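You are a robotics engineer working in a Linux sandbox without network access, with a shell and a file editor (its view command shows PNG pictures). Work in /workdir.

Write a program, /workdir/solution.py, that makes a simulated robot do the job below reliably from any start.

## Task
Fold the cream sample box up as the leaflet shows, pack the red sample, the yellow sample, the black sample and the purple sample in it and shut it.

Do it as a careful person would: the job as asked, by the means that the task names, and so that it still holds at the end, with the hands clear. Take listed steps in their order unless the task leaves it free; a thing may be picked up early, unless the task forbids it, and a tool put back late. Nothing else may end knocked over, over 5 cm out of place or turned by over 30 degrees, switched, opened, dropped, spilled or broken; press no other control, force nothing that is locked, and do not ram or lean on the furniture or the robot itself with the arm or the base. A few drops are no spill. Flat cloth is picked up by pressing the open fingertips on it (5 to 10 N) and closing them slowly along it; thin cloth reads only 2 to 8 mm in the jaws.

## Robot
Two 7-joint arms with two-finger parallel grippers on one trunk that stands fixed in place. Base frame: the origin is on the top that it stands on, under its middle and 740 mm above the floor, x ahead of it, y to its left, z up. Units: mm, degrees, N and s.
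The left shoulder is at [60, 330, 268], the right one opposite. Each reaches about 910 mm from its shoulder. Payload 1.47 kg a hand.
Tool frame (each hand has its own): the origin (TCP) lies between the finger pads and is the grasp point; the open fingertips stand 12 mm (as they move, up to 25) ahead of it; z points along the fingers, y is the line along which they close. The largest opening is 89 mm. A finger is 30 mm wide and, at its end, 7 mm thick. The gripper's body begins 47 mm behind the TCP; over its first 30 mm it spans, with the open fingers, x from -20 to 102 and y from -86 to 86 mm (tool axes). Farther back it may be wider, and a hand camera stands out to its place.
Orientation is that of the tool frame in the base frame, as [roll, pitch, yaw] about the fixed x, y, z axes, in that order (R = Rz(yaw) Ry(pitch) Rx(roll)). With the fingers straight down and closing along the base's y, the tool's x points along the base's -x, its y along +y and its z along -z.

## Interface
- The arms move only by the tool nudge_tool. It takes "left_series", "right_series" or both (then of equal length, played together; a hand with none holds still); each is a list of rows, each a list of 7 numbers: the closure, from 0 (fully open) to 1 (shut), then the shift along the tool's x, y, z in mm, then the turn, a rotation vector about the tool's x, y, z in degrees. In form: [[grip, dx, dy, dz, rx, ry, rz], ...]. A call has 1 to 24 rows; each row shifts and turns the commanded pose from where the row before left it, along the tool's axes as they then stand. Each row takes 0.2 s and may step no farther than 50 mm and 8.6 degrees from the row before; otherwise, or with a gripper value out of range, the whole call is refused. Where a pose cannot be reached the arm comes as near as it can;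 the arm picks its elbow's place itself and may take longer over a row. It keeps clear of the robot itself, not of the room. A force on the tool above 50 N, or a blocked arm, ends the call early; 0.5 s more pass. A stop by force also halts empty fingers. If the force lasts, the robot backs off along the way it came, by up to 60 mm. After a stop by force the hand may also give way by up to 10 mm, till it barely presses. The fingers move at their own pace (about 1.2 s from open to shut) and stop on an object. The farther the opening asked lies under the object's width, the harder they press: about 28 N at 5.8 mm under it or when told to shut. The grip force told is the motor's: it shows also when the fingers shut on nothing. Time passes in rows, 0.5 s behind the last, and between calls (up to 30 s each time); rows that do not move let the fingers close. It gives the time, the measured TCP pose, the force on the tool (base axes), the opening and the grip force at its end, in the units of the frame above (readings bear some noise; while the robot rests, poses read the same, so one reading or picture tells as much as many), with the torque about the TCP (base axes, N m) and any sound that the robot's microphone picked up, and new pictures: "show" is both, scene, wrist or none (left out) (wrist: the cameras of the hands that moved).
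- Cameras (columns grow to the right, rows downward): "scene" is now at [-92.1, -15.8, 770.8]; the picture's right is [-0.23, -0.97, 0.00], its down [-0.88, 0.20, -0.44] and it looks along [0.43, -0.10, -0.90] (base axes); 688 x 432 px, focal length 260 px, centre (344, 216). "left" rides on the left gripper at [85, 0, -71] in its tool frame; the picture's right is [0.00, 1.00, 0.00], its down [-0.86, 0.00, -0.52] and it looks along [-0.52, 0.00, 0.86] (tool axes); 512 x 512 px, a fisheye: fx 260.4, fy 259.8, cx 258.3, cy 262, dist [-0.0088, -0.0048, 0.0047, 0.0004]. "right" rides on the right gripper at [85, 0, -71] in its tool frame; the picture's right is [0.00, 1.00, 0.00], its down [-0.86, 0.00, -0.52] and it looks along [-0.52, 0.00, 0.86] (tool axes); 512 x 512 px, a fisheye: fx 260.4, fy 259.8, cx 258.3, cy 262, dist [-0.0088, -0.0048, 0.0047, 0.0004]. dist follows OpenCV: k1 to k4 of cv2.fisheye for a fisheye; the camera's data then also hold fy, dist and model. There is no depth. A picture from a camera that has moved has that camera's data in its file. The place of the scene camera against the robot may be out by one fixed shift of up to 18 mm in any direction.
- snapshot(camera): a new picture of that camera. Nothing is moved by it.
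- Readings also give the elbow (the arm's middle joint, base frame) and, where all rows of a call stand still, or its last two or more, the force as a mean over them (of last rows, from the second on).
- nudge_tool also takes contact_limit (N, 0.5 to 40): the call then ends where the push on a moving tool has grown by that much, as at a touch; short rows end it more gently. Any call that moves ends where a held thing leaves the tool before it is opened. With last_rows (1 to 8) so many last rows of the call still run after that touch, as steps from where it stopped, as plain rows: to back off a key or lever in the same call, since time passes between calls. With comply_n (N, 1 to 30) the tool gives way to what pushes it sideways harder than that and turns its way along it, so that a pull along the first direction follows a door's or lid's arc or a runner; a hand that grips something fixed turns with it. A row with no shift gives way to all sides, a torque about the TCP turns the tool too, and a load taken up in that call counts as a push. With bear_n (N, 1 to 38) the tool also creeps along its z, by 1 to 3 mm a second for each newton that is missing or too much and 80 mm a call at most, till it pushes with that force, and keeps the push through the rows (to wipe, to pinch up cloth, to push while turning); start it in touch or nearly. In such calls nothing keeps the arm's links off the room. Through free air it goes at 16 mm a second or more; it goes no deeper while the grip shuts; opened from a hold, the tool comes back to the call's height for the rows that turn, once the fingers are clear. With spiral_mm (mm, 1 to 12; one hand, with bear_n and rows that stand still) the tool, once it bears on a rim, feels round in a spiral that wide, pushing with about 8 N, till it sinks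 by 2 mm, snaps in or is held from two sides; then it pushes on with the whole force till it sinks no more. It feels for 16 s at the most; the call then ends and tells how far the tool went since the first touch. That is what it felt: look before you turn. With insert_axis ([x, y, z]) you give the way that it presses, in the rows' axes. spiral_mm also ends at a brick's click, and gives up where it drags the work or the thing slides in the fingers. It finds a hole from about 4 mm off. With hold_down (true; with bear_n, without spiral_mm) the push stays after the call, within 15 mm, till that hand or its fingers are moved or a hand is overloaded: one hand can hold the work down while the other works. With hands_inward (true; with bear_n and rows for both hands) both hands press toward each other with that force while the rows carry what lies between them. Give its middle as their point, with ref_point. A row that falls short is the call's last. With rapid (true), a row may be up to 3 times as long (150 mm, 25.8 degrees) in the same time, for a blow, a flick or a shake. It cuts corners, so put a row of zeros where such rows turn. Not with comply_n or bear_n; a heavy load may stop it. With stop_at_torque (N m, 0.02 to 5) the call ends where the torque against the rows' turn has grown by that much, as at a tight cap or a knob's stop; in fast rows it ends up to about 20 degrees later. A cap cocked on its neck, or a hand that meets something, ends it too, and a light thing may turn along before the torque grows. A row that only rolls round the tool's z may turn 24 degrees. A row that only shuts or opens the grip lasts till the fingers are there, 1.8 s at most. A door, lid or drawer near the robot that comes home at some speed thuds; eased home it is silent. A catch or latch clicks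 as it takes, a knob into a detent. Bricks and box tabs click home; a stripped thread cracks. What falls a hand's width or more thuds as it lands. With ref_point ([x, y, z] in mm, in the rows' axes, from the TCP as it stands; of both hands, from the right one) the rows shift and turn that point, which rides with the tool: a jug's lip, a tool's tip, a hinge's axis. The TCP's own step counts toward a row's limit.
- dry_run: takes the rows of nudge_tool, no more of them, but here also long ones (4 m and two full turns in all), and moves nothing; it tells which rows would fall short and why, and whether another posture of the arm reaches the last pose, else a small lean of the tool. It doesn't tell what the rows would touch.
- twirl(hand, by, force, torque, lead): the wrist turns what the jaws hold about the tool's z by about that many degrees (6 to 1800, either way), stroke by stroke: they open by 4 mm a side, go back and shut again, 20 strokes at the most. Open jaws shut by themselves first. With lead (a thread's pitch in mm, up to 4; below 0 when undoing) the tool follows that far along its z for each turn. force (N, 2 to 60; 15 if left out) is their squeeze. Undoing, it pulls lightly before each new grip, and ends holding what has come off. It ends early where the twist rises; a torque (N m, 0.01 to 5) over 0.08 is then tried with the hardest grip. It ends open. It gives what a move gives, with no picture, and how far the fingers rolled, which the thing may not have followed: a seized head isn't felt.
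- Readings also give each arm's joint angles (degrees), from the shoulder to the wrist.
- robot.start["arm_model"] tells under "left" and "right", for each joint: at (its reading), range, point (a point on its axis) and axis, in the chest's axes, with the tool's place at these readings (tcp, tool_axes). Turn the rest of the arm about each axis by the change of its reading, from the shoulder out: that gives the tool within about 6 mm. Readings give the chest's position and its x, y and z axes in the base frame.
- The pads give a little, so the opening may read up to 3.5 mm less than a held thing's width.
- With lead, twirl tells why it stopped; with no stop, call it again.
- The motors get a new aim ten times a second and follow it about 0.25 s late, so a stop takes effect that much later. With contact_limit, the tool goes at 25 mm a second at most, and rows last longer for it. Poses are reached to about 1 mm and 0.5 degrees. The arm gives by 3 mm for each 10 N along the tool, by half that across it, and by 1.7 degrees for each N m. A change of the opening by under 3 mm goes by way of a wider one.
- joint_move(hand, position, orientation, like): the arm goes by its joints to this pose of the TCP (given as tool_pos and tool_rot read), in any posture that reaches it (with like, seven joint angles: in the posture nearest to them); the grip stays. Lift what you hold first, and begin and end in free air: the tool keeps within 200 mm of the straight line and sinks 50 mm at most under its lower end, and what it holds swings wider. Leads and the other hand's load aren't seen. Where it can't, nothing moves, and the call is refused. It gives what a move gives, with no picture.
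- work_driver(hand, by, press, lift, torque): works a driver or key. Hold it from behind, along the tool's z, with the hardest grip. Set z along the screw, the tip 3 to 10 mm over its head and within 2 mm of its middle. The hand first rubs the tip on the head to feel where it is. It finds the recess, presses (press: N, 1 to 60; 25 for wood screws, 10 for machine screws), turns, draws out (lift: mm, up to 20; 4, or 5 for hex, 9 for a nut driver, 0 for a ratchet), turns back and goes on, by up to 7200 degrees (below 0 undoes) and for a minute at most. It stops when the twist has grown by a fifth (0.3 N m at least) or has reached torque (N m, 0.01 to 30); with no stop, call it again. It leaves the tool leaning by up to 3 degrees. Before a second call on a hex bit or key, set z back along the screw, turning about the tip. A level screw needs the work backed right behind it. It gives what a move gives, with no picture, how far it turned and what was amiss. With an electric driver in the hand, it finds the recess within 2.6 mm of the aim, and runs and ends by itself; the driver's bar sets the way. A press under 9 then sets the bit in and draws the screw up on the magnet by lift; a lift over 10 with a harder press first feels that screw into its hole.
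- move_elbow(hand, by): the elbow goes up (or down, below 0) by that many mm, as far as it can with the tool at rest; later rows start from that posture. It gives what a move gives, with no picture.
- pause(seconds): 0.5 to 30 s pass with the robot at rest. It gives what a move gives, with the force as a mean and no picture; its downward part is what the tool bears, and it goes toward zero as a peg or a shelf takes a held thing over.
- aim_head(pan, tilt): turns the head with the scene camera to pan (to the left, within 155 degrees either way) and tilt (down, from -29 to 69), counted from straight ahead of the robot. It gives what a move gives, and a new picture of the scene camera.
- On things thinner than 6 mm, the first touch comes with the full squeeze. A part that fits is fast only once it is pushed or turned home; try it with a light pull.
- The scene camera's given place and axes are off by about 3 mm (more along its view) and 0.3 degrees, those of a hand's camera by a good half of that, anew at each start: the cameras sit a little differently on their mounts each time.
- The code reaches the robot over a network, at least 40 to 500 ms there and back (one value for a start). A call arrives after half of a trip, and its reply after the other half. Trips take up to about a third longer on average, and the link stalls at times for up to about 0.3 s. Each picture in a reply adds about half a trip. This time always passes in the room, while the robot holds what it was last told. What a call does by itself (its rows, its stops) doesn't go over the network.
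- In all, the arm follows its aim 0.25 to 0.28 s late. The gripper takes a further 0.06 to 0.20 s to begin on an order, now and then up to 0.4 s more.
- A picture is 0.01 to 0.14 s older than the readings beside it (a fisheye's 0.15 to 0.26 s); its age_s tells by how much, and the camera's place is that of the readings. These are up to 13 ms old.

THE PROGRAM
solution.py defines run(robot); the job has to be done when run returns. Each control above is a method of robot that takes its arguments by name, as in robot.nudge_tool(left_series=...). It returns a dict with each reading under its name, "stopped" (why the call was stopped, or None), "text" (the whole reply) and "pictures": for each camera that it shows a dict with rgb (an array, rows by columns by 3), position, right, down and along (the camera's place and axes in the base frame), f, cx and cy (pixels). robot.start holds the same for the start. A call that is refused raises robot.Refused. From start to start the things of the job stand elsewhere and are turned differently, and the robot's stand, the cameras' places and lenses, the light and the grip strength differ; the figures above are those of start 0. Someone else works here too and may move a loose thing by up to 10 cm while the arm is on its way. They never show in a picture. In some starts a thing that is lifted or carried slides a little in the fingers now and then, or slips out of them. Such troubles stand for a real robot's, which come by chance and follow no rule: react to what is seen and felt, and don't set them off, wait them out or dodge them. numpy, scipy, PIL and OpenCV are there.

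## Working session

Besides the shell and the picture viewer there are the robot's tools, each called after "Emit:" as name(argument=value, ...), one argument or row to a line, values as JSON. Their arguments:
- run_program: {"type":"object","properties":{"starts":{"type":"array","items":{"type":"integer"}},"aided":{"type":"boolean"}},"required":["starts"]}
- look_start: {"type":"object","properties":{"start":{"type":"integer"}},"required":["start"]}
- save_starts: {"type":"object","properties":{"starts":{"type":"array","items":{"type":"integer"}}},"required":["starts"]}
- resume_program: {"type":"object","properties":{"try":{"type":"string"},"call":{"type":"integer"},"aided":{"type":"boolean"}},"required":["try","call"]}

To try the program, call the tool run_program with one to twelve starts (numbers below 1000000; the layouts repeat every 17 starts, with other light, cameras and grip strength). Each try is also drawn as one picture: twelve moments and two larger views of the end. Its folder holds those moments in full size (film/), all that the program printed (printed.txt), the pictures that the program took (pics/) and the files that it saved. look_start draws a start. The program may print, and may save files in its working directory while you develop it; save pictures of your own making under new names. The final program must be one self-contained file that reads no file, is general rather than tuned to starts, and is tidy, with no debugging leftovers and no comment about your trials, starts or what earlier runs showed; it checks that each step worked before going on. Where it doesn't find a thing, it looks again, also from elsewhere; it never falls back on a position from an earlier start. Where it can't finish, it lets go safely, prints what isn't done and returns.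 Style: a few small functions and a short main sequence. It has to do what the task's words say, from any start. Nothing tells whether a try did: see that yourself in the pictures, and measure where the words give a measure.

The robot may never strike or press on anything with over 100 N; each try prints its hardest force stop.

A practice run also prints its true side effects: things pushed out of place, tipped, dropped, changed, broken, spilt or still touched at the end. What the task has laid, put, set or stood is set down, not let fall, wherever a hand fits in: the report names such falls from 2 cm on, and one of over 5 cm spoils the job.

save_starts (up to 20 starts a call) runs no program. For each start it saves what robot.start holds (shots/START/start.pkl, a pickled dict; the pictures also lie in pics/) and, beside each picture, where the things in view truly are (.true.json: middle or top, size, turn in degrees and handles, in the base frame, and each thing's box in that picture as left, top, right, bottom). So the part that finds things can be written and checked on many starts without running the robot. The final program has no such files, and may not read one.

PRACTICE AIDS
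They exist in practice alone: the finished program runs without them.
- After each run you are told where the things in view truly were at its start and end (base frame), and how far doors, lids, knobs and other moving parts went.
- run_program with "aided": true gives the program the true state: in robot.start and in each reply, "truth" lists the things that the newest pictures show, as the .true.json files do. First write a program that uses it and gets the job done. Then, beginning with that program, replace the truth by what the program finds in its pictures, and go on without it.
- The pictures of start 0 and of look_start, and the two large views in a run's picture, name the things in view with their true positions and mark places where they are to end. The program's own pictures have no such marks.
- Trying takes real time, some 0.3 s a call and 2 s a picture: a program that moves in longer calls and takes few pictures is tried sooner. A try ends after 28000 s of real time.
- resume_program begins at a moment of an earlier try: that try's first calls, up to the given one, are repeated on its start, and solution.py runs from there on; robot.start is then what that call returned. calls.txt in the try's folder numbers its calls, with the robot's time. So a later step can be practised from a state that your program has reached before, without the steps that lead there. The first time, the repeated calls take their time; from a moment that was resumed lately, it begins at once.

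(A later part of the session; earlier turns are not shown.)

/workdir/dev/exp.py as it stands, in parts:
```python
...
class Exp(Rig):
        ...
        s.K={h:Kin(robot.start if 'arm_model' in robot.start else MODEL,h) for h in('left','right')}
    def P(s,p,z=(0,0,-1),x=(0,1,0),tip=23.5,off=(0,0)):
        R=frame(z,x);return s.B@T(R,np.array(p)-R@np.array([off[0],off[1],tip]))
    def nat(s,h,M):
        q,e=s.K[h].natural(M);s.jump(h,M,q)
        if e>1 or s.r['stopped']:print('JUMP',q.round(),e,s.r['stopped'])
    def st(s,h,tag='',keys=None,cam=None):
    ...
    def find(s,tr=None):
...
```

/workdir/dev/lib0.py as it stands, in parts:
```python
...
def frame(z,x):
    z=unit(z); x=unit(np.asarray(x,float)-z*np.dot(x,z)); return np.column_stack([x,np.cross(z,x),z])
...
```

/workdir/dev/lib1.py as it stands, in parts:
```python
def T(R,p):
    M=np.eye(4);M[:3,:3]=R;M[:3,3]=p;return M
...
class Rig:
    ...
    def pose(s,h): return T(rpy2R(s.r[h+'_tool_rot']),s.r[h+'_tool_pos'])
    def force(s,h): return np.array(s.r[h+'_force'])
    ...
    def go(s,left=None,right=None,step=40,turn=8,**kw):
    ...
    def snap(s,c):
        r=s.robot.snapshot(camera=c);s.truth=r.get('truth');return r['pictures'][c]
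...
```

View /tmp/all.png

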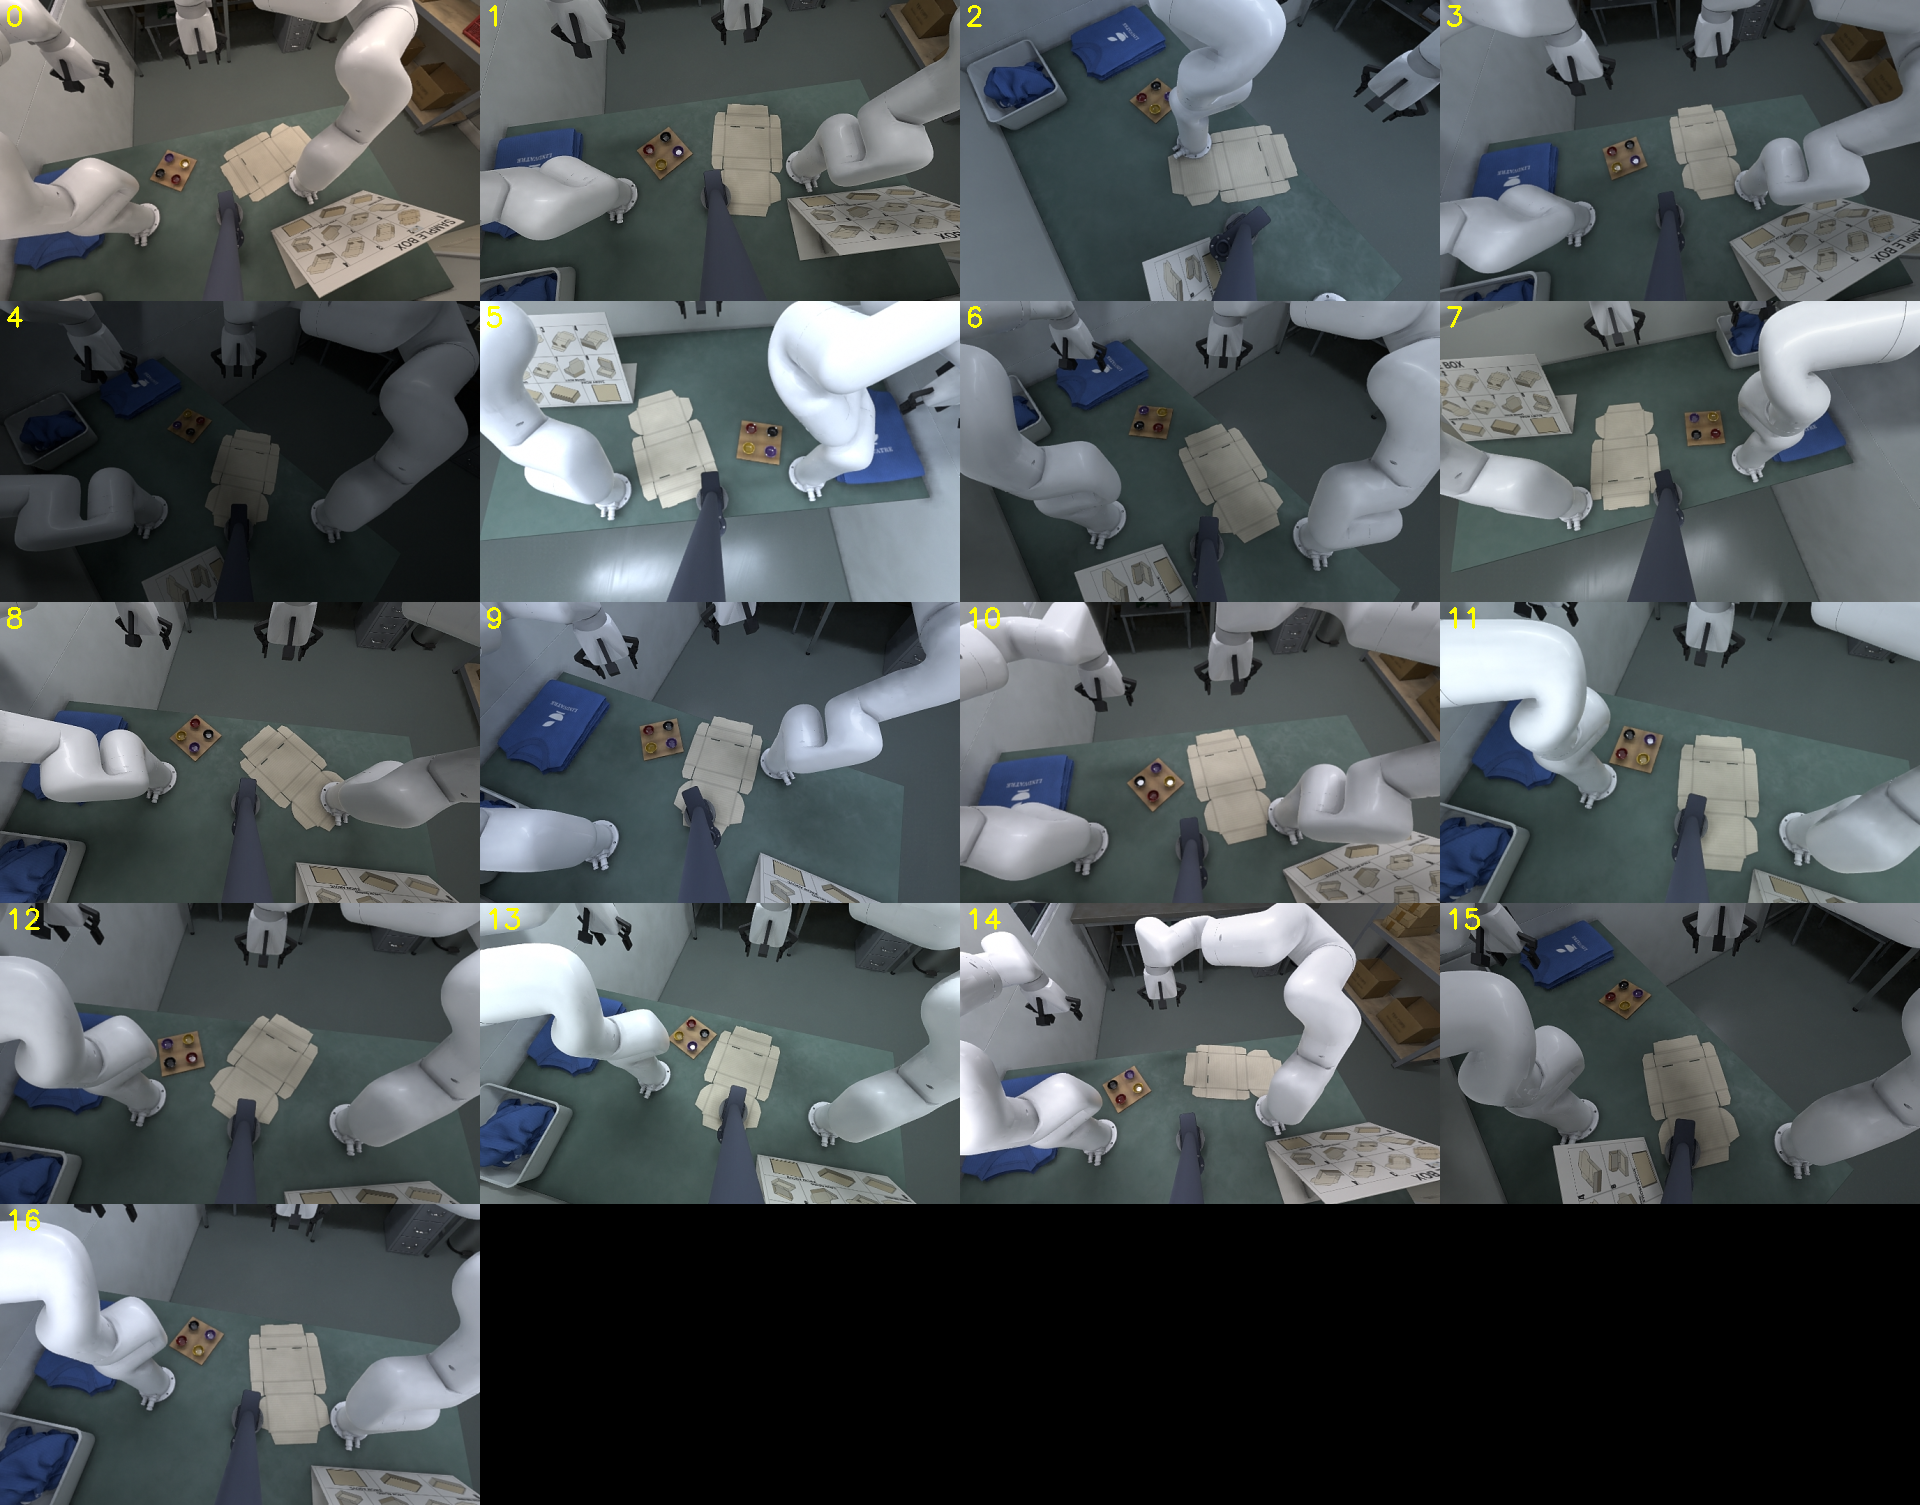

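```bash
cd /workdir/dev; cp t1.py t_prep.py
python3 - <<'E'
s=open('exp.py').read()
s=s.replace("    def P(s,p,","""    def keep(s,c,tag=''):
        import pickle
        p=s.snap(c);s.nk=getattr(s,'nk',0)+1
        pickle.dump(dict(pic=p,cam=c,truth=s.truth,tag=tag,pose={h:s.pose(h) for h in('left','right')},gap={h:s.r[h+'_finger_gap'] for h in('left','right')},q={h:s.r[h+'_joint angles'] for h in('left','right')}),open(f'k{s.nk:02d}_{c}.pkl','wb'))
    def P(s,p,""",1)
open('exp.py','w').write(s)
E
cat > t1.py <<'E'
def run(robot):
    t0=time.time()
    g=Exp(robot);g.snap('scene');g.find(g.truth);c=g.B[:3,3].copy()
    W=lambda p,x,z=(0,0,-1):T(frame(z,x),np.array(p,float))
    g.nat('left',W((330,170,230),(0.3,1,0)));g.nat('right',W((330,-170,230),(0.3,-1,0)))
    for k in('scene','left','right'):g.keep(k,'park')
    h='left' if c[1]<0 else 'right';o='right' if h=='left' else 'left';sg=1 if h=='left' else -1
    g.nat(o,W((380,-sg*330,260),(1,0,0)))
    g.nat(h,W((c[0],c[1],200),(1,0,0)));g.keep(h,'above')
    g.go(**{h:[(W((c[0],c[1],90),(1,0,0)),1)]});g.keep(h,'low')
    g.go(**{h:[W((c[0],c[1],31),(1,0,0))]});g.go(**{h:[W((c[0],c[1],24),(1,0,0))]},step=2);g.st(h,'press',['box'])
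    for d in([(90,0),(0,40),(0,-80),(-60,40)] if c[1]<100 else [(30,-160),(0,-50),(-20,0)]):
        c[:2]+=d;g.go(**{h:[W((c[0],c[1],24),(1,0,0))]},step=15);g.st(h,f'drag {c[:2].round()}',['box'])
    g.go(**{h:[W((c[0],c[1],150),(1,0,0))]});g.keep(h,'after');g.keep('scene','after')
    print('sim',g.r['time'],'real',time.time()-t0)
E
./mk
```

```text
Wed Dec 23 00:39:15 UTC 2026
```

Emit:
run_program(
  starts=[13,11,2,8,4,5],
  aided=true,
)

```text
start 13: the program crashed; ended at 18 s after 14 calls; force stops 1, the hardest at 50 N; side effects: sample box is still touched; picture: runs/071_start13/film.png
truly, at the start (base frame, mm): cream sample box middle [196.0, 4.0, 2.0], turned 85.0 degrees; red sample middle [314.0, 256.0, 18.0], turned 155.0 degrees; cream sample box inside top [194.0, 4.0, 3.0], turned 85.0 degrees; yellow sample middle [245.0, 289.0, 18.0], turned 155.0 degrees; black sample middle [282.0, 188.0, 18.0], turned 155.0 degrees; purple sample middle [213.0, 220.0, 18.0], turned 155.0 degrees; cream sample box inner wall middle [336.0, -9.0, 2.0], turned to 0.0 degrees (shut 90.0, open 0.0); cream sample box wall top middle [311.0, -7.0, 2.0], turned to -0.0 degrees (shut 90.0, open 0.0); cream sample box front wall middle [285.0, -5.0, 2.0], turned to -0.0 degrees (shut 90.0, open 0.0); cream sample box right front ear middle [297.0, 104.0, 2.0], turned to -0.0 degrees (shut 90.0, open 0.0); cream sample box left front ear middle [277.0, -113.0, 2.0], turned to -0.0 degrees (shut 90.0, open 0.0); cream sample box right side middle [206.0, 112.0, 2.0], turned to 0.0 degrees (shut 90.0, open 0.0); folded blue work t-shirt middle [162.0, 714.0, 29.0], turned 91.0 degrees; sample board middle [263.0, 238.0, 4.0], turned 155.0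 degrees; folded blue work t-shirt middle [144.0, 709.0, 9.0], turned 89.0 degrees; cream sample box left side middle [186.0, -105.0, 2.0], turned to 0.0 degrees (shut 90.0, open 0.0)
truly, at the end (base frame, mm): cream sample box middle [201.0, 6.0, 2.0], turned 85.0 degrees; red sample middle [314.0, 256.0, 18.0], turned 155.0 degrees; cream sample box inside top [199.0, 6.0, 3.0], turned 85.0 degrees; yellow sample middle [245.0, 289.0, 18.0], turned 155.0 degrees; black sample middle [282.0, 188.0, 18.0], turned 155.0 degrees; purple sample middle [213.0, 220.0, 18.0], turned 155.0 degrees; cream sample box front wall middle [290.0, -2.0, 2.0], turned to 0.0 degrees (shut 90.0, open 0.0); cream sample box back wall middle [112.0, 14.0, 2.0], turned to 0.1 degrees (shut 90.0, open 0.0); cream sample box right side middle [211.0, 115.0, 2.0], turned to 0.1 degrees (shut 90.0, open 0.0); cream sample box left side middle [191.0, -103.0, 2.0], turned to 0.1 degrees (shut 90.0, open 0.0); cream sample box wall top middle [316.0, -5.0, 2.0], turned to -0.0 degrees (shut 90.0, open 0.0); cream sample box right back ear middle [122.0, 122.0, 2.0], turned to 0.1 degrees (shut 90.0, open 0.0); cream sample box inner wall middle [341.0, -7.0, 2.0], turned to -0.0 degrees (shut 90.0, open 0.0); cream sample box left back ear middle [103.0, -95.0, 2.0], turned to 0.3 degrees (shut 90.0, open 0.0); cream sample box right front ear middle [302.0, 106.0, 2.0], turned to 0.0 degrees (shut 90.0, open 0.0); cream sample box left front ear middle [282.0, -111.0, 2.0], turned to 0.0 degrees (shut 90.0, open 0.0)
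truly, parts that move: cream sample box inner wall turns from 90 (shut) to 0 (open) degrees: 0 at the start, 0 to 0 on the way, -0 at the end; cream sample box wall top turns from 90 (shut) to 0 (open) degrees: -0 at the start, -0 to -0 on the way, -0 at the end; cream sample box front wall turns from 90 (shut) to 0 (open) degrees: -0 at the start, -0 to -0 on the way, 0 at the end; cream sample box right front ear turns from 90 (shut) to 0 (open) degrees: -0 at the start, -0 to -0 on the way, 0 at the end; cream sample box left front ear turns from 90 (shut) to 0 (open) degrees: -0 at the start, -0 to -0 on the way, 0 at the end; cream sample box right side turns from 90 (shut) to 0 (open) degrees: 0 at the start, 0 to 0.1 on the way, 0.1 at the end; cream sample box left side turns from 90 (shut) to 0 (open) degrees: 0 at the start, 0 to 0.1 on the way, 0.1 at the end; cream sample box right back ear turns from 90 (shut) to 0 (open) degrees: 0 at the start, 0 to 0.1 on the way, 0.1 at the end
press r [ 0.5 -1.2  3.6] e [ 0.5 -1.2  3.1] F [-2.4  5.1 15.1] b=([197.0, 4.0, 2.0], 85.0, 0) 
Traceback (most recent call last):
  File "solution.py", line 414, in run
    c[:2]+=d;g.go(**{h:[W((c[0],c[1],24),(1,0,0))]},step=15);g.st(h,f'drag {c[:2].round()}',['box'])
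             ~~~~^^^^^^^^^^^^^^^^^^^^^^^^^^^^^^^^^^^^^^^^^^^
  File "solution.py", line 74, in go
    if s.r['stopped'] and 'passed its limit' in s.r['stopped']: raise RuntimeError(s.r['stopped'])
                                                                ^^^^^^^^^^^^^^^^^^^^^^^^^^^^^^^^^^
RuntimeError: stopped in row 2 (right hand): the force on the tool passed its limit at 50 N (the readings are from after the stop); the commanded pose is now the measured one

start 11: the program ran to its end; ended at 30 s after 20 calls; force stops 0; side effects: none; picture: runs/071_start11/film.png
truly, at the start (base frame, mm): cream sample box middle [167.0, -56.0, 2.0], turned 100.0 degrees; red sample middle [168.0, 281.0, 18.0], turned -90.0 degrees; cream sample box inside top [166.0, -56.0, 3.0], turned 100.0 degrees; yellow sample middle [167.0, 205.0, 18.0], turned -90.0 degrees; black sample middle [244.0, 280.0, 18.0], turned -90.0 degrees; purple sample middle [243.0, 204.0, 18.0], turned -90.0 degrees; cream sample box inner wall middle [306.0, -31.0, 2.0], turned to 0.0 degrees (shut 90.0, open 0.0); cream sample box wall top middle [281.0, -35.0, 2.0], turned to -0.0 degrees (shut 90.0, open 0.0); cream sample box right front ear middle [238.0, 68.0, 2.0], turned to -0.0 degrees (shut 90.0, open 0.0); cream sample box front wall middle [255.0, -40.0, 2.0], turned to -0.0 degrees (shut 90.0, open 0.0); cream sample box left front ear middle [277.0, -147.0, 2.0], turned to -0.0 degrees (shut 90.0, open 0.0); cream sample box right side middle [148.0, 51.0, 2.0], turned to 0.0 degrees (shut 90.0, open 0.0); sample board middle [206.0, 243.0, 4.0], turned -90.0 degrees; folded blue work t-shirt middle [161.0, 614.0, 29.0], turned 91.0 degrees; folded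 blue work t-shirt middle [144.0, 609.0, 9.0], turned 89.0 degrees; cream sample box left side middle [187.0, -163.0, 2.0], turned to 0.0 degrees (shut 90.0, open 0.0)
truly, at the end (base frame, mm): cream sample box middle [195.0, -75.0, 2.0], turned 101.0 degrees; red sample middle [168.0, 281.0, 18.0], turned -90.0 degrees; cream sample box inside top [193.0, -76.0, 3.0], turned 101.0 degrees; yellow sample middle [167.0, 205.0, 18.0], turned -90.0 degrees; black sample middle [244.0, 280.0, 18.0], turned -90.0 degrees; purple sample middle [243.0, 204.0, 18.0], turned -90.0 degrees; cream sample box front wall middle [282.0, -59.0, 2.0], turned to 0.0 degrees (shut 90.0, open 0.0); cream sample box right side middle [174.0, 32.0, 2.0], turned to 0.4 degrees (shut 90.0, open 0.0); cream sample box back wall middle [107.0, -92.0, 2.0], turned to 0.0 degrees (shut 90.0, open 0.0); cream sample box wall top middle [308.0, -54.0, 2.0], turned to -0.0 degrees (shut 90.0, open 0.0); cream sample box right front ear middle [264.0, 49.0, 2.0], turned to 0.1 degrees (shut 90.0, open 0.0); cream sample box left side middle [215.0, -182.0, 2.0], turned to 0.4 degrees (shut 90.0, open 0.0); cream sample box right back ear middle [87.0, 15.0, 2.0], turned to 0.5 degrees (shut 90.0, open 0.0); cream sample box inner wall middle [333.0, -49.0, 2.0], turned to -0.0 degrees (shut 90.0, open 0.0); cream sample box left front ear middle [305.0, -165.0, 2.0], turned to 0.1 degrees (shut 90.0, open 0.0); cream sample box left back ear middle [128.0, -199.0, 2.0], turned to 0.4 degrees (shut 90.0, open 0.0)
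truly, parts that move: cream sample box inner wall turns from 90 (shut) to 0 (open) degrees: 0 at the start, 0 to 0 on the way, -0 at the end; cream sample box wall top turns from 90 (shut) to 0 (open) degrees: -0 at the start, -0 to -0 on the way, -0 at the end; cream sample box right front ear turns from 90 (shut) to 0 (open) degrees: -0 at the start, -0 to 0.1 on the way, 0.1 at the end; cream sample box front wall turns from 90 (shut) to 0 (open) degrees: -0 at the start, -0 to 0.1 on the way, 0 at the end; cream sample box left front ear turns from 90 (shut) to 0 (open) degrees: -0 at the start, -0 to 0.1 on the way, 0.1 at the end; cream sample box right side turns from 90 (shut) to 0 (open) degrees: 0 at the start, 0 to 0.4 on the way, 0.4 at the end; cream sample box left side turns from 90 (shut) to 0 (open) degrees: 0 at the start, 0 to 0.4 on the way, 0.4 at the end; cream sample box right back ear turns from 90 (shut) to 0 (open) degrees: 0 at the start, 0 to 0.5 on the way, 0.5 at the end
press l [-2.1  0.6  3.7] e [-2.2  0.5  3.2] F [2.4 2.3 9.3] b=([168.0, -57.0, 2.0], 100.0, 0) 
drag [257. -56.] l [-18.1 -86.9   3.5] e [-2.   1.6  3. ] F [ 1.5  4.7 12.2] b=([232.0, -61.0, 2.0], 100.0, 0) 
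drag [257. -16.] l [ 18.5 -95.4   3.7] e [-4.6  0.2  3.2] F [-3.   1.6  6. ] b=([235.0, -38.0, 2.0], 102.0, 0) 
drag [257. -96.] l [-56.  -82.4   3.6] e [-0.6 -1.   3.1] F [ 4.9 -1.5 12.5] b=([236.0, -99.0, 2.0], 98.0, 0) 
drag [197. -56.] l [ -8.7 -30.6   3.8] e [-3.3 -1.1  3.3] F [-1.9 -3.   8.1] b=([195.0, -76.0, 2.0], 101.0, 0) 
sim 29.0 real 33.4723584651947

start 2: the program ran to its end; ended at 28 s after 19 calls; force stops 0; side effects: none; picture: runs/071_start2/film.png
truly, at the start (base frame, mm): cream sample box middle [168.0, 163.0, 2.0], turned 64.0 degrees; red sample middle [2.0, 597.0, 18.0], turned -79.0 degrees; cream sample box inside top [166.0, 163.0, 3.0], turned 64.0 degrees; yellow sample middle [17.0, 522.0, 18.0], turned -79.0 degrees; black sample middle [76.0, 612.0, 18.0], turned -79.0 degrees; purple sample middle [91.0, 537.0, 18.0], turned -79.0 degrees; cream sample box inner wall middle [294.0, 101.0, 2.0], turned to -0.0 degrees (shut 90.0, open 0.0); cream sample box wall top middle [271.0, 112.0, 2.0], turned to -0.0 degrees (shut 90.0, open 0.0); cream sample box front wall middle [248.0, 124.0, 2.0], turned to -0.0 degrees (shut 90.0, open 0.0); cream sample box right front ear middle [298.0, 221.0, 2.0], turned to -0.0 degrees (shut 90.0, open 0.0); cream sample box left front ear middle [203.0, 24.0, 2.0], turned to -0.0 degrees (shut 90.0, open 0.0); cream sample box right side middle [215.0, 261.0, 2.0], turned to 0.0 degrees (shut 90.0, open 0.0); cream sample box left side middle [120.0, 64.0, 2.0], turned to 0.0 degrees (shut 90.0, open 0.0); cream sample box right back ear middle [135.0, 299.0, 2.0], turned to 0.0 degrees (shut 90.0, open 0.0)
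truly, at the end (base frame, mm): cream sample box middle [184.0, 61.0, 2.0], turned 56.0 degrees; red sample middle [2.0, 597.0, 18.0], turned -79.0 degrees; cream sample box inside top [182.0, 62.0, 3.0], turned 56.0 degrees; yellow sample middle [17.0, 522.0, 18.0], turned -79.0 degrees; purple sample middle [91.0, 537.0, 18.0], turned -79.0 degrees; cream sample box left front ear middle [200.0, -81.0, 2.0], turned to 0.0 degrees (shut 90.0, open 0.0); cream sample box left side middle [123.0, -30.0, 2.0], turned to 0.0 degrees (shut 90.0, open 0.0); cream sample box front wall middle [258.0, 11.0, 2.0], turned to 0.0 degrees (shut 90.0, open 0.0); cream sample box wall top middle [280.0, -3.0, 2.0], turned to 0.0 degrees (shut 90.0, open 0.0); cream sample box inner wall middle [301.0, -17.0, 2.0], turned to 0.0 degrees (shut 90.0, open 0.0); cream sample box left back ear middle [50.0, 19.0, 2.0], turned to 0.2 degrees (shut 90.0, open 0.0); cream sample box back wall middle [109.0, 110.0, 2.0], turned to -0.0 degrees (shut 90.0, open 0.0); cream sample box right front ear middle [320.0, 101.0, 2.0], turned to 0.0 degrees (shut 90.0, open 0.0); cream sample box right side middle [244.0, 152.0, 2.0], turned to 0.1 degrees (shut 90.0, open 0.0); cream sample box left lid wing middle [-17.0, 76.0, 2.0], turned to 0.0 degrees (shut 90.0, open 0.0); cream sample box lid middle [39.0, 157.0, 2.0], turned to -0.0 degrees (shut 90.0, open 0.0)
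truly, parts that move: cream sample box inner wall turns from 90 (shut) to 0 (open) degrees: -0 at the start, -0 to -0 on the way, 0 at the end; cream sample box wall top turns from 90 (shut) to 0 (open) degrees: -0 at the start, -0 to -0 on the way, 0 at the end; cream sample box front wall turns from 90 (shut) to 0 (open) degrees: -0 at the start, -0 to -0 on the way, 0 at the end; cream sample box right front ear turns from 90 (shut) to 0 (open) degrees: -0 at the start, -0 to -0 on the way, 0 at the end; cream sample box left front ear turns from 90 (shut) to 0 (open) degrees: -0 at the start, -0 to 0.1 on the way, 0 at the end; cream sample box right side turns from 90 (shut) to 0 (open) degrees: 0 at the start, 0 to 0.1 on the way, 0.1 at the end; cream sample box left side turns from 90 (shut) to 0 (open) degrees: 0 at the start, 0 to 0.1 on the way, 0 at the end; cream sample box right back ear turns from 90 (shut) to 0 (open) degrees: 0 at the start, 0 to 0.2 on the way, 0.2 at the end
press r [-0.1  0.8  3.7] e [-0.2  0.8  3.2] F [-1.2 -1.7  3.9] b=([167.0, 163.0, 2.0], 64.0, 0) 
drag [198.   3.] r [-129.9  -95.2    3.6] e [0.7 1.7 3.1] F [2.9 0.3 6.5] b=([190.0, 80.0, 2.0], 59.0, 0) 
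drag [198. -47.] r [-175.3 -118.2    3.8] e [0.2 0.6 3.3] F [2.1 1.2 4.6] b=([193.0, 60.0, 2.0], 58.0, 0) 
drag [178. -47.] r [-184.4 -101.2    3.8] e [-0.1 -0.3  3.3] F [ 1.1 -3.2  7. ] b=([184.0, 61.0, 2.0], 56.0, 0) 
sim 27.1 real 36.288148641586304

start 8: the program ran to its end; ended at 32 s after 20 calls; force stops 0; side effects: none; picture: runs/071_start8/film.png
truly, at the start (base frame, mm): cream sample box middle [171.0, -131.0, 2.0], turned 140.0 degrees; red sample middle [297.0, 239.0, 18.0], turned 145.0 degrees; cream sample box inside top [170.0, -133.0, 3.0], turned 140.0 degrees; yellow sample middle [235.0, 282.0, 18.0], turned 145.0 degrees; black sample middle [254.0, 177.0, 18.0], turned 145.0 degrees; purple sample middle [191.0, 220.0, 18.0], turned 145.0 degrees; cream sample box left front ear middle [314.0, -132.0, 2.0], turned to -0.0 degrees (shut 90.0, open 0.0); cream sample box inner wall middle [262.0, -24.0, 2.0], turned to 0.0 degrees (shut 90.0, open 0.0); cream sample box wall top middle [245.0, -43.0, 2.0], turned to -0.0 degrees (shut 90.0, open 0.0); sample board middle [244.0, 230.0, 4.0], turned 145.0 degrees; cream sample box front wall middle [229.0, -63.0, 2.0], turned to -0.0 degrees (shut 90.0, open 0.0); cream sample box left side middle [254.0, -202.0, 2.0], turned to 0.0 degrees (shut 90.0, open 0.0); cream sample box right front ear middle [147.0, 9.0, 2.0], turned to -0.0 degrees (shut 90.0, open 0.0); cream sample box left back ear middle [197.0, -269.0, 2.0], turned to 0.0 degrees (shut 90.0, open 0.0); cream sample box right side middle [88.0, -61.0, 2.0], turned to 0.0 degrees (shut 90.0, open 0.0); cream sample box back wall middle [113.0, -200.0, 2.0], turned to -0.0 degrees (shut 90.0, open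 0.0)
truly, at the end (base frame, mm): cream sample box middle [187.0, -136.0, 2.0], turned 139.0 degrees; red sample middle [297.0, 239.0, 18.0], turned 145.0 degrees; cream sample box inside top [186.0, -138.0, 3.0], turned 139.0 degrees; yellow sample middle [235.0, 282.0, 18.0], turned 145.0 degrees; black sample middle [254.0, 177.0, 18.0], turned 145.0 degrees; purple sample middle [191.0, 220.0, 18.0], turned 145.0 degrees; cream sample box front wall middle [246.0, -69.0, 2.0], turned to 0.0 degrees (shut 90.0, open 0.0); cream sample box wall top middle [263.0, -50.0, 2.0], turned to 0.0 degrees (shut 90.0, open 0.0); cream sample box back wall middle [129.0, -204.0, 2.0], turned to -0.0 degrees (shut 90.0, open 0.0); cream sample box left side middle [270.0, -208.0, 2.0], turned to 0.3 degrees (shut 90.0, open 0.0); cream sample box right side middle [105.0, -65.0, 2.0], turned to 0.3 degrees (shut 90.0, open 0.0); cream sample box inner wall middle [280.0, -30.0, 2.0], turned to 0.0 degrees (shut 90.0, open 0.0); cream sample box left front ear middle [330.0, -139.0, 2.0], turned to 0.1 degrees (shut 90.0, open 0.0); cream sample box right front ear middle [165.0, 4.0, 2.0], turned to 0.0 degrees (shut 90.0, open 0.0); cream sample box left back ear middle [211.0, -275.0, 2.0], turned to 0.3 degrees (shut 90.0, open 0.0); cream sample box right back ear middle [47.0, -132.0, 2.0], turned to 0.3 degrees (shut 90.0, open 0.0)
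truly, parts that move: cream sample box left front ear turns from 90 (shut) to 0 (open) degrees: -0 at the start, -0 to 0.1 on the way, 0.1 at the end; cream sample box inner wall turns from 90 (shut) to 0 (open) degrees: 0 at the start, 0 to 0 on the way, 0 at the end; cream sample box wall top turns from 90 (shut) to 0 (open) degrees: -0 at the start, -0 to -0 on the way, 0 at the end; cream sample box front wall turns from 90 (shut) to 0 (open) degrees: -0 at the start, -0 to -0 on the way, 0 at the end; cream sample box left side turns from 90 (shut) to 0 (open) degrees: 0 at the start, 0 to 0.3 on the way, 0.3 at the end; cream sample box right front ear turns from 90 (shut) to 0 (open) degrees: -0 at the start, -0 to -0 on the way, 0 at the end; cream sample box left back ear turns from 90 (shut) to 0 (open) degrees: 0 at the start, 0 to 0.3 on the way, 0.3 at the end; cream sample box right side turns from 90 (shut) to 0 (open) degrees: 0 at the start, 0 to 0.3 on the way, 0.3 at the end
press l [-0.5  0.5  3.6] e [-0.5  0.5  3.1] F [ 1.1 -0.5  7.2] b=([171.0, -132.0, 2.0], 140.0, 0) 
drag [ 261. -131.] l [-69.8 -57.6   3.6] e [-1.   0.4  3.1] F [1.9 1.9 7.6] b=([223.0, -135.0, 2.0], 137.0, 0) 
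drag [261. -91.] l [-44.3 -88.4   3.9] e [-1.3  0.1  3.4] F [0.2 2.4 5. ] b=([225.0, -114.0, 2.0], 139.0, 0) 
drag [ 261. -171.] l [-95.4 -28.3   3.9] e [-0.8 -0.7  3.4] F [ 2.2 -3.1  8.9] b=([226.0, -159.0, 2.0], 136.0, 0) 
drag [ 201. -131.] l [-26.4 -19.3   3.9] e [-3.3  0.1  3.4] F [-3.2 -0.6  5.9] b=([188.0, -137.0, 2.0], 139.0, 0) 
sim 31.4 real 38.37357974052429

start 4: the program crashed; ended at 29 s after 16 calls; force stops 1, the hardest at 50 N; side effects: sample box is still touched; picture: runs/071_start4/film.png
truly, at the start (base frame, mm): cream sample box middle [273.0, -27.0, 2.0], turned 79.0 degrees; red sample middle [479.0, 189.0, 18.0], turned 60.0 degrees; cream sample box inside top [271.0, -27.0, 3.0], turned 79.0 degrees; yellow sample middle [518.0, 254.0, 18.0], turned 60.0 degrees; black sample middle [414.0, 227.0, 18.0], turned 60.0 degrees; purple sample middle [452.0, 293.0, 18.0], turned 60.0 degrees; cream sample box inner wall middle [411.0, -55.0, 2.0], turned to -0.0 degrees (shut 90.0, open 0.0); cream sample box right front ear middle [384.0, 62.0, 2.0], turned to -0.0 degrees (shut 90.0, open 0.0); cream sample box wall top middle [386.0, -50.0, 2.0], turned to -0.0 degrees (shut 90.0, open 0.0); cream sample box front wall middle [360.0, -44.0, 2.0], turned to -0.0 degrees (shut 90.0, open 0.0); cream sample box right side middle [294.0, 80.0, 2.0], turned to 0.0 degrees (shut 90.0, open 0.0); cream sample box left front ear middle [341.0, -152.0, 2.0], turned to -0.0 degrees (shut 90.0, open 0.0); sample board middle [466.0, 241.0, 4.0], turned 60.0 degrees; cream sample box left side middle [251.0, -134.0, 2.0], turned to 0.0 degrees (shut 90.0, open 0.0); cream sample box right back ear middle [207.0, 97.0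, 2.0], turned to 0.0 degrees (shut 90.0, open 0.0); cream sample box back wall middle [185.0, -10.0, 2.0], turned to -0.0 degrees (shut 90.0, open 0.0)
truly, at the end (base frame, mm): cream sample box middle [334.0, -44.0, 2.0], turned 79.0 degrees; red sample middle [479.0, 189.0, 18.0], turned 60.0 degrees; cream sample box inside top [332.0, -43.0, 3.0], turned 79.0 degrees; yellow sample middle [518.0, 254.0, 18.0], turned 60.0 degrees; black sample middle [414.0, 227.0, 18.0], turned 60.0 degrees; purple sample middle [452.0, 293.0, 18.0], turned 60.0 degrees; cream sample box front wall middle [421.0, -61.0, 2.0], turned to 0.0 degrees (shut 90.0, open 0.0); cream sample box wall top middle [447.0, -66.0, 2.0], turned to 0.0 degrees (shut 90.0, open 0.0); cream sample box right side middle [355.0, 63.0, 2.0], turned to 0.4 degrees (shut 90.0, open 0.0); cream sample box inner wall middle [472.0, -71.0, 2.0], turned to 0.0 degrees (shut 90.0, open 0.0); cream sample box left side middle [312.0, -151.0, 2.0], turned to 0.3 degrees (shut 90.0, open 0.0); cream sample box right front ear middle [445.0, 46.0, 2.0], turned to 0.1 degrees (shut 90.0, open 0.0); cream sample box back wall middle [246.0, -26.0, 2.0], turned to 0.0 degrees (shut 90.0, open 0.0); cream sample box left front ear middle [403.0, -168.0, 2.0], turned to 0.0 degrees (shut 90.0, open 0.0); cream sample box right back ear middle [268.0, 80.0, 2.0], turned to 0.5 degrees (shut 90.0, open 0.0); cream sample box left back ear middle [226.0, -133.0, 2.0], turned to 0.5 degrees (shut 90.0, open 0.0)
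truly, parts that move: cream sample box inner wall turns from 90 (shut) to 0 (open) degrees: -0 at the start, -0 to -0 on the way, 0 at the end; cream sample box right front ear turns from 90 (shut) to 0 (open) degrees: -0 at the start, -0 to 0.1 on the way, 0.1 at the end; cream sample box wall top turns from 90 (shut) to 0 (open) degrees: -0 at the start, -0 to -0 on the way, 0 at the end; cream sample box front wall turns from 90 (shut) to 0 (open) degrees: -0 at the start, -0 to 0.1 on the way, 0 at the end; cream sample box right side turns from 90 (shut) to 0 (open) degrees: 0 at the start, 0 to 0.4 on the way, 0.4 at the end; cream sample box left front ear turns from 90 (shut) to 0 (open) degrees: -0 at the start, -0 to -0 on the way, 0 at the end; cream sample box left side turns from 90 (shut) to 0 (open) degrees: 0 at the start, 0 to 0.3 on the way, 0.3 at the end; cream sample box right back ear turns from 90 (shut) to 0 (open) degrees: 0 at the start, 0 to 0.5 on the way, 0.5 at the end
press l [-0.6 -0.2  3.6] e [-0.5 -0.1  3.1] F [1.1 2.7 6.5] b=([273.0, -27.0, 2.0], 79.0, 0) 
drag [363. -27.] l [ 17.5 -88.9   3.6] e [-0.1 -0.6  3.1] F [ 0.   2.5 10.6] b=([329.0, -31.0, 2.0], 79.0, 0) 
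drag [363.  13.] l [ 55.5 -83.7   3.6] e [-1.2 -3.2  3.1] F [-3.  -1.1  6.7] b=([332.0, -5.0, 2.0], 81.0, 0) 
Traceback (most recent call last):
  File "solution.py", line 414, in run
    c[:2]+=d;g.go(**{h:[W((c[0],c[1],24),(1,0,0))]},step=15);g.st(h,f'drag {c[:2].round()}',['box'])
             ~~~~^^^^^^^^^^^^^^^^^^^^^^^^^^^^^^^^^^^^^^^^^^^
  File "solution.py", line 74, in go
    if s.r['stopped'] and 'passed its limit' in s.r['stopped']: raise RuntimeError(s.r['stopped'])
                                                                ^^^^^^^^^^^^^^^^^^^^^^^^^^^^^^^^^^
RuntimeError: stopped in row 6 (left hand): the force on the tool passed its limit at 50 N (the readings are from after the stop); the commanded pose is now the measured one

start 5: the program ran to its end; ended at 26 s after 19 calls; force stops 0; side effects: none; picture: runs/071_start5/film.png
truly, at the start (base frame, mm): cream sample box middle [167.0, 125.0, 2.0], turned -76.0 degrees; red sample middle [239.0, -159.0, 18.0], turned 165.0 degrees; cream sample box inside top [168.0, 125.0, 3.0], turned -76.0 degrees; yellow sample middle [166.0, -140.0, 18.0], turned 165.0 degrees; black sample middle [220.0, -232.0, 18.0], turned 165.0 degrees; purple sample middle [146.0, -213.0, 18.0], turned 165.0 degrees; folded blue work t-shirt middle [189.0, -564.0, 29.0], turned -89.0 degrees; folded blue work t-shirt middle [206.0, -559.0, 9.0], turned -91.0 degrees; cream sample box right lid wing middle [361.0, 71.0, 2.0], turned to 0.0 degrees (shut 90.0, open 0.0); cream sample box lid flap middle [412.0, 186.0, 2.0], turned to 0.0 degrees (shut 90.0, open 0.0); cream sample box right back ear middle [279.0, 41.0, 2.0], turned to 0.0 degrees (shut 90.0, open 0.0); cream sample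 box lid middle [335.0, 167.0, 2.0], turned to -0.0 degrees (shut 90.0, open 0.0); cream sample box back wall middle [253.0, 146.0, 2.0], turned to -0.0 degrees (shut 90.0, open 0.0); cream sample box right side middle [193.0, 19.0, 2.0], turned to 0.0 degrees (shut 90.0, open 0.0); cream sample box left lid wing middle [314.0, 263.0, 2.0], turned to 0.0 degrees (shut 90.0, open 0.0)
truly, at the end (base frame, mm): cream sample box middle [178.0, 6.0, 2.0], turned -75.0 degrees; red sample middle [249.0, -187.0, 18.0], turned 176.0 degrees; cream sample box inside top [179.0, 6.0, 3.0], turned -75.0 degrees; yellow sample middle [173.0, -181.0, 18.0], turned 176.0 degrees; black sample middle [243.0, -262.0, 18.0], turned 176.0 degrees; purple sample middle [168.0, -257.0, 18.0], turned 176.0 degrees; cream sample box right side middle [206.0, -99.0, 2.0], turned to 0.0 degrees (shut 90.0, open 0.0); cream sample box right front ear middle [118.0, -123.0, 2.0], turned to 0.1 degrees (shut 90.0, open 0.0); cream sample box front wall middle [92.0, -18.0, 2.0], turned to 0.0 degrees (shut 90.0, open 0.0); cream sample box right back ear middle [292.0, -76.0, 2.0], turned to 0.3 degrees (shut 90.0, open 0.0); cream sample box wall top middle [67.0, -24.0, 2.0], turned to 0.0 degrees (shut 90.0, open 0.0); sample board middle [209.0, -223.0, 4.0], turned 176.0 degrees; cream sample box inner wall middle [42.0, -31.0, 2.0], turned to 0.0 degrees (shut 90.0, open 0.0); cream sample box back wall middle [264.0, 29.0, 2.0], turned to 0.0 degrees (shut 90.0, open 0.0); cream sample box left side middle [149.0, 111.0, 2.0], turned to 0.1 degrees (shut 90.0, open 0.0); cream sample box right lid wing middle [374.0, -43.0, 2.0], turned to 0.1 degrees (shut 90.0, open 0.0)
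truly, parts that move: cream sample box right lid wing turns from 90 (shut) to 0 (open) degrees: 0 at the start, 0 to 0.1 on the way, 0.1 at the end; cream sample box lid flap turns from 90 (shut) to 0 (open) degrees: 0 at the start, 0 to 0 on the way, 0 at the end; cream sample box right back ear turns from 90 (shut) to 0 (open) degrees: 0 at the start, 0 to 0.3 on the way, 0.3 at the end; cream sample box lid turns from 90 (shut) to 0 (open) degrees: -0 at the start, -0 to -0 on the way, -0 at the end; cream sample box back wall turns from 90 (shut) to 0 (open) degrees: -0 at the start, -0 to -0 on the way, 0 at the end; cream sample box right side turns from 90 (shut) to 0 (open) degrees: 0 at the start, 0 to 0.2 on the way, 0 at the end; cream sample box left lid wing turns from 90 (shut) to 0 (open) degrees: 0 at the start, 0 to 0 on the way, 0 at the end; cream sample box left back ear turns from 90 (shut) to 0 (open) degrees: 0 at the start, 0 to 0 on the way, 0 at the end
press r [ 1.  -1.5  3.7] e [ 1.1 -1.6  3.2] F [1.  0.  6.3] b=([167.0, 125.0, 2.0], -76.0, 0) 
drag [197. -35.] r [160.3 -10.5   3.9] e [-2.  -1.   3.4] F [-2.6 -1.1  7.4] b=([188.0, 34.0, 2.0], -72.0, 0) 
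drag [197. -85.] r [209.5 -22.1   3.6] e [-1.2 -0.6  3.1] F [-5.1  0.  10.1] b=([191.0, 7.0, 2.0], -74.0, 0) 
drag [177. -85.] r [207.2 -40.5   3.7] e [1.2 0.5 3.2] F [ 2.2  3.2 10.4] b=([178.0, 6.0, 2.0], -75.0, 0) 
sim 26.3 real 37.64200973510742
```

```bash
cd /workdir; for d in $(ls -d runs/* | tail -6); do echo $d $(stat -c %y $d/log.txt); tail -n 8 $d/printed.txt; done
```

```text
runs/071_start11 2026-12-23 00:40:41.530260080 +0000
press l [-2.1  0.6  3.7] e [-2.2  0.5  3.2] F [2.4 2.3 9.3] b=([168.0, -57.0, 2.0], 100.0, 0) 
drag [257. -56.] l [-18.1 -86.9   3.5] e [-2.   1.6  3. ] F [ 1.5  4.7 12.2] b=([232.0, -61.0, 2.0], 100.0, 0) 
drag [257. -16.] l [ 18.5 -95.4   3.7] e [-4.6  0.2  3.2] F [-3.   1.6  6. ] b=([235.0, -38.0, 2.0], 102.0, 0) 
drag [257. -96.] l [-56.  -82.4   3.6] e [-0.6 -1.   3.1] F [ 4.9 -1.5 12.5] b=([236.0, -99.0, 2.0], 98.0, 0) 
drag [197. -56.] l [ -8.7 -30.6   3.8] e [-3.3 -1.1  3.3] F [-1.9 -3.   8.1] b=([195.0, -76.0, 2.0], 101.0, 0) 
sim 29.0 real 33.4723584651947
runs/071_start13 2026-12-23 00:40:14.327344613 +0000
  File "solution.py", line 414, in run
    c[:2]+=d;g.go(**{h:[W((c[0],c[1],24),(1,0,0))]},step=15);g.st(h,f'drag {c[:2].round()}',['box'])
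             ~~~~^^^^^^^^^^^^^^^^^^^^^^^^^^^^^^^^^^^^^^^^^^^
  File "solution.py", line 74, in go
    if s.r['stopped'] and 'passed its limit' in s.r['stopped']: raise RuntimeError(s.r['stopped'])
                                                                ^^^^^^^^^^^^^^^^^^^^^^^^^^^^^^^^^^
RuntimeError: stopped in row 2 (right hand): the force on the tool passed its limit at 50 N (the readings are from after the stop); the commanded pose is now the measured one
runs/071_start2 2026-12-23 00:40:27.226259477 +0000
press r [-0.1  0.8  3.7] e [-0.2  0.8  3.2] F [-1.2 -1.7  3.9] b=([167.0, 163.0, 2.0], 64.0, 0) 
drag [198.   3.] r [-129.9  -95.2    3.6] e [0.7 1.7 3.1] F [2.9 0.3 6.5] b=([190.0, 80.0, 2.0], 59.0, 0) 
drag [198. -47.] r [-175.3 -118.2    3.8] e [0.2 0.6 3.3] F [2.1 1.2 4.6] b=([193.0, 60.0, 2.0], 58.0, 0) 
drag [178. -47.] r [-184.4 -101.2    3.8] e [-0.1 -0.3  3.3] F [ 1.1 -3.2  7. ] b=([184.0, 61.0, 2.0], 56.0, 0) 
sim 27.1 real 36.288148641586304
runs/071_start4 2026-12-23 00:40:38.214259941 +0000
  File "solution.py", line 414, in run
    c[:2]+=d;g.go(**{h:[W((c[0],c[1],24),(1,0,0))]},step=15);g.st(h,f'drag {c[:2].round()}',['box'])
             ~~~~^^^^^^^^^^^^^^^^^^^^^^^^^^^^^^^^^^^^^^^^^^^
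  File "solution.py", line 74, in go
    if s.r['stopped'] and 'passed its limit' in s.r['stopped']: raise RuntimeError(s.r['stopped'])
                                                                ^^^^^^^^^^^^^^^^^^^^^^^^^^^^^^^^^^
RuntimeError: stopped in row 6 (left hand): the force on the tool passed its limit at 50 N (the readings are from after the stop); the commanded pose is now the measured one
runs/071_start5 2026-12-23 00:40:26.242259436 +0000
press r [ 1.  -1.5  3.7] e [ 1.1 -1.6  3.2] F [1.  0.  6.3] b=([167.0, 125.0, 2.0], -76.0, 0) 
drag [197. -35.] r [160.3 -10.5   3.9] e [-2.  -1.   3.4] F [-2.6 -1.1  7.4] b=([188.0, 34.0, 2.0], -72.0, 0) 
drag [197. -85.] r [209.5 -22.1   3.6] e [-1.2 -0.6  3.1] F [-5.1  0.  10.1] b=([191.0, 7.0, 2.0], -74.0, 0) 
drag [177. -85.] r [207.2 -40.5   3.7] e [1.2 0.5 3.2] F [ 2.2  3.2 10.4] b=([178.0, 6.0, 2.0], -75.0, 0) 
sim 26.3 real 37.64200973510742
runs/071_start8 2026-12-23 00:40:29.378259568 +0000
press l [-0.5  0.5  3.6] e [-0.5  0.5  3.1] F [ 1.1 -0.5  7.2] b=([171.0, -132.0, 2.0], 140.0, 0) 
drag [ 261. -131.] l [-69.8 -57.6   3.6] e [-1.   0.4  3.1] F [1.9 1.9 7.6] b=([223.0, -135.0, 2.0], 137.0, 0) 
drag [261. -91.] l [-44.3 -88.4   3.9] e [-1.3  0.1  3.4] F [0.2 2.4 5. ] b=([225.0, -114.0, 2.0], 139.0, 0) 
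drag [ 261. -171.] l [-95.4 -28.3   3.9] e [-0.8 -0.7  3.4] F [ 2.2 -3.1  8.9] b=([226.0, -159.0, 2.0], 136.0, 0) 
drag [ 201. -131.] l [-26.4 -19.3   3.9] e [-3.3  0.1  3.4] F [-3.2 -0.6  5.9] b=([188.0, -137.0, 2.0], 139.0, 0) 
sim 31.4 real 38.37357974052429
```

```bash
cd /workdir/dev
cat > t1.py <<'E'
def run(robot):
    g=Exp(robot);g.snap('scene');g.find(g.truth);c=g.B[:3,3].copy()
    W=lambda p,x=(1,0,0),z=(0,0,-1):T(frame(z,x),np.array(p,float))
    h='right';g.nat('left',W((380,330,260)))
    g.nat(h,W((c[0],c[1],150)));g.go(**{h:[(W((c[0],c[1],90)),1)]})
    def where():
        g.snap(h);b=g.find(g.truth);return np.r_[b[:2,3],np.degrees(np.arctan2(b[1,0],b[0,0]))]
    for step,n in((4,10),(7,12),(7,20),(12,15)):
        for d in((80,0),(0,-70),(-80,0),(0,70)):
            p=where();q=np.r_[p[:2],29]
            g.go(**{h:[W(q+[0,0,8]),W(q)]},step=20);t=g.r['time']
            try:
                g.go(**{h:[g.cmd[h]]*4},bear_n=n);f0=g.force(h)
                M=g.pose(h);M[:2,3]+=d;g.go(**{h:[M]},step=step,bear_n=n)
            except RuntimeError as e: print(e)
            f=g.force(h);M=g.pose(h);M[2,3]+=15;g.cmd[h]=g.pose(h);g.go(**{h:[M]});t=g.r['time']-t
            print(step,n,d,(where()-p).round(1),f0,f,round(t,1))
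E
./mk
```

```text
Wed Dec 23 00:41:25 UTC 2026
```

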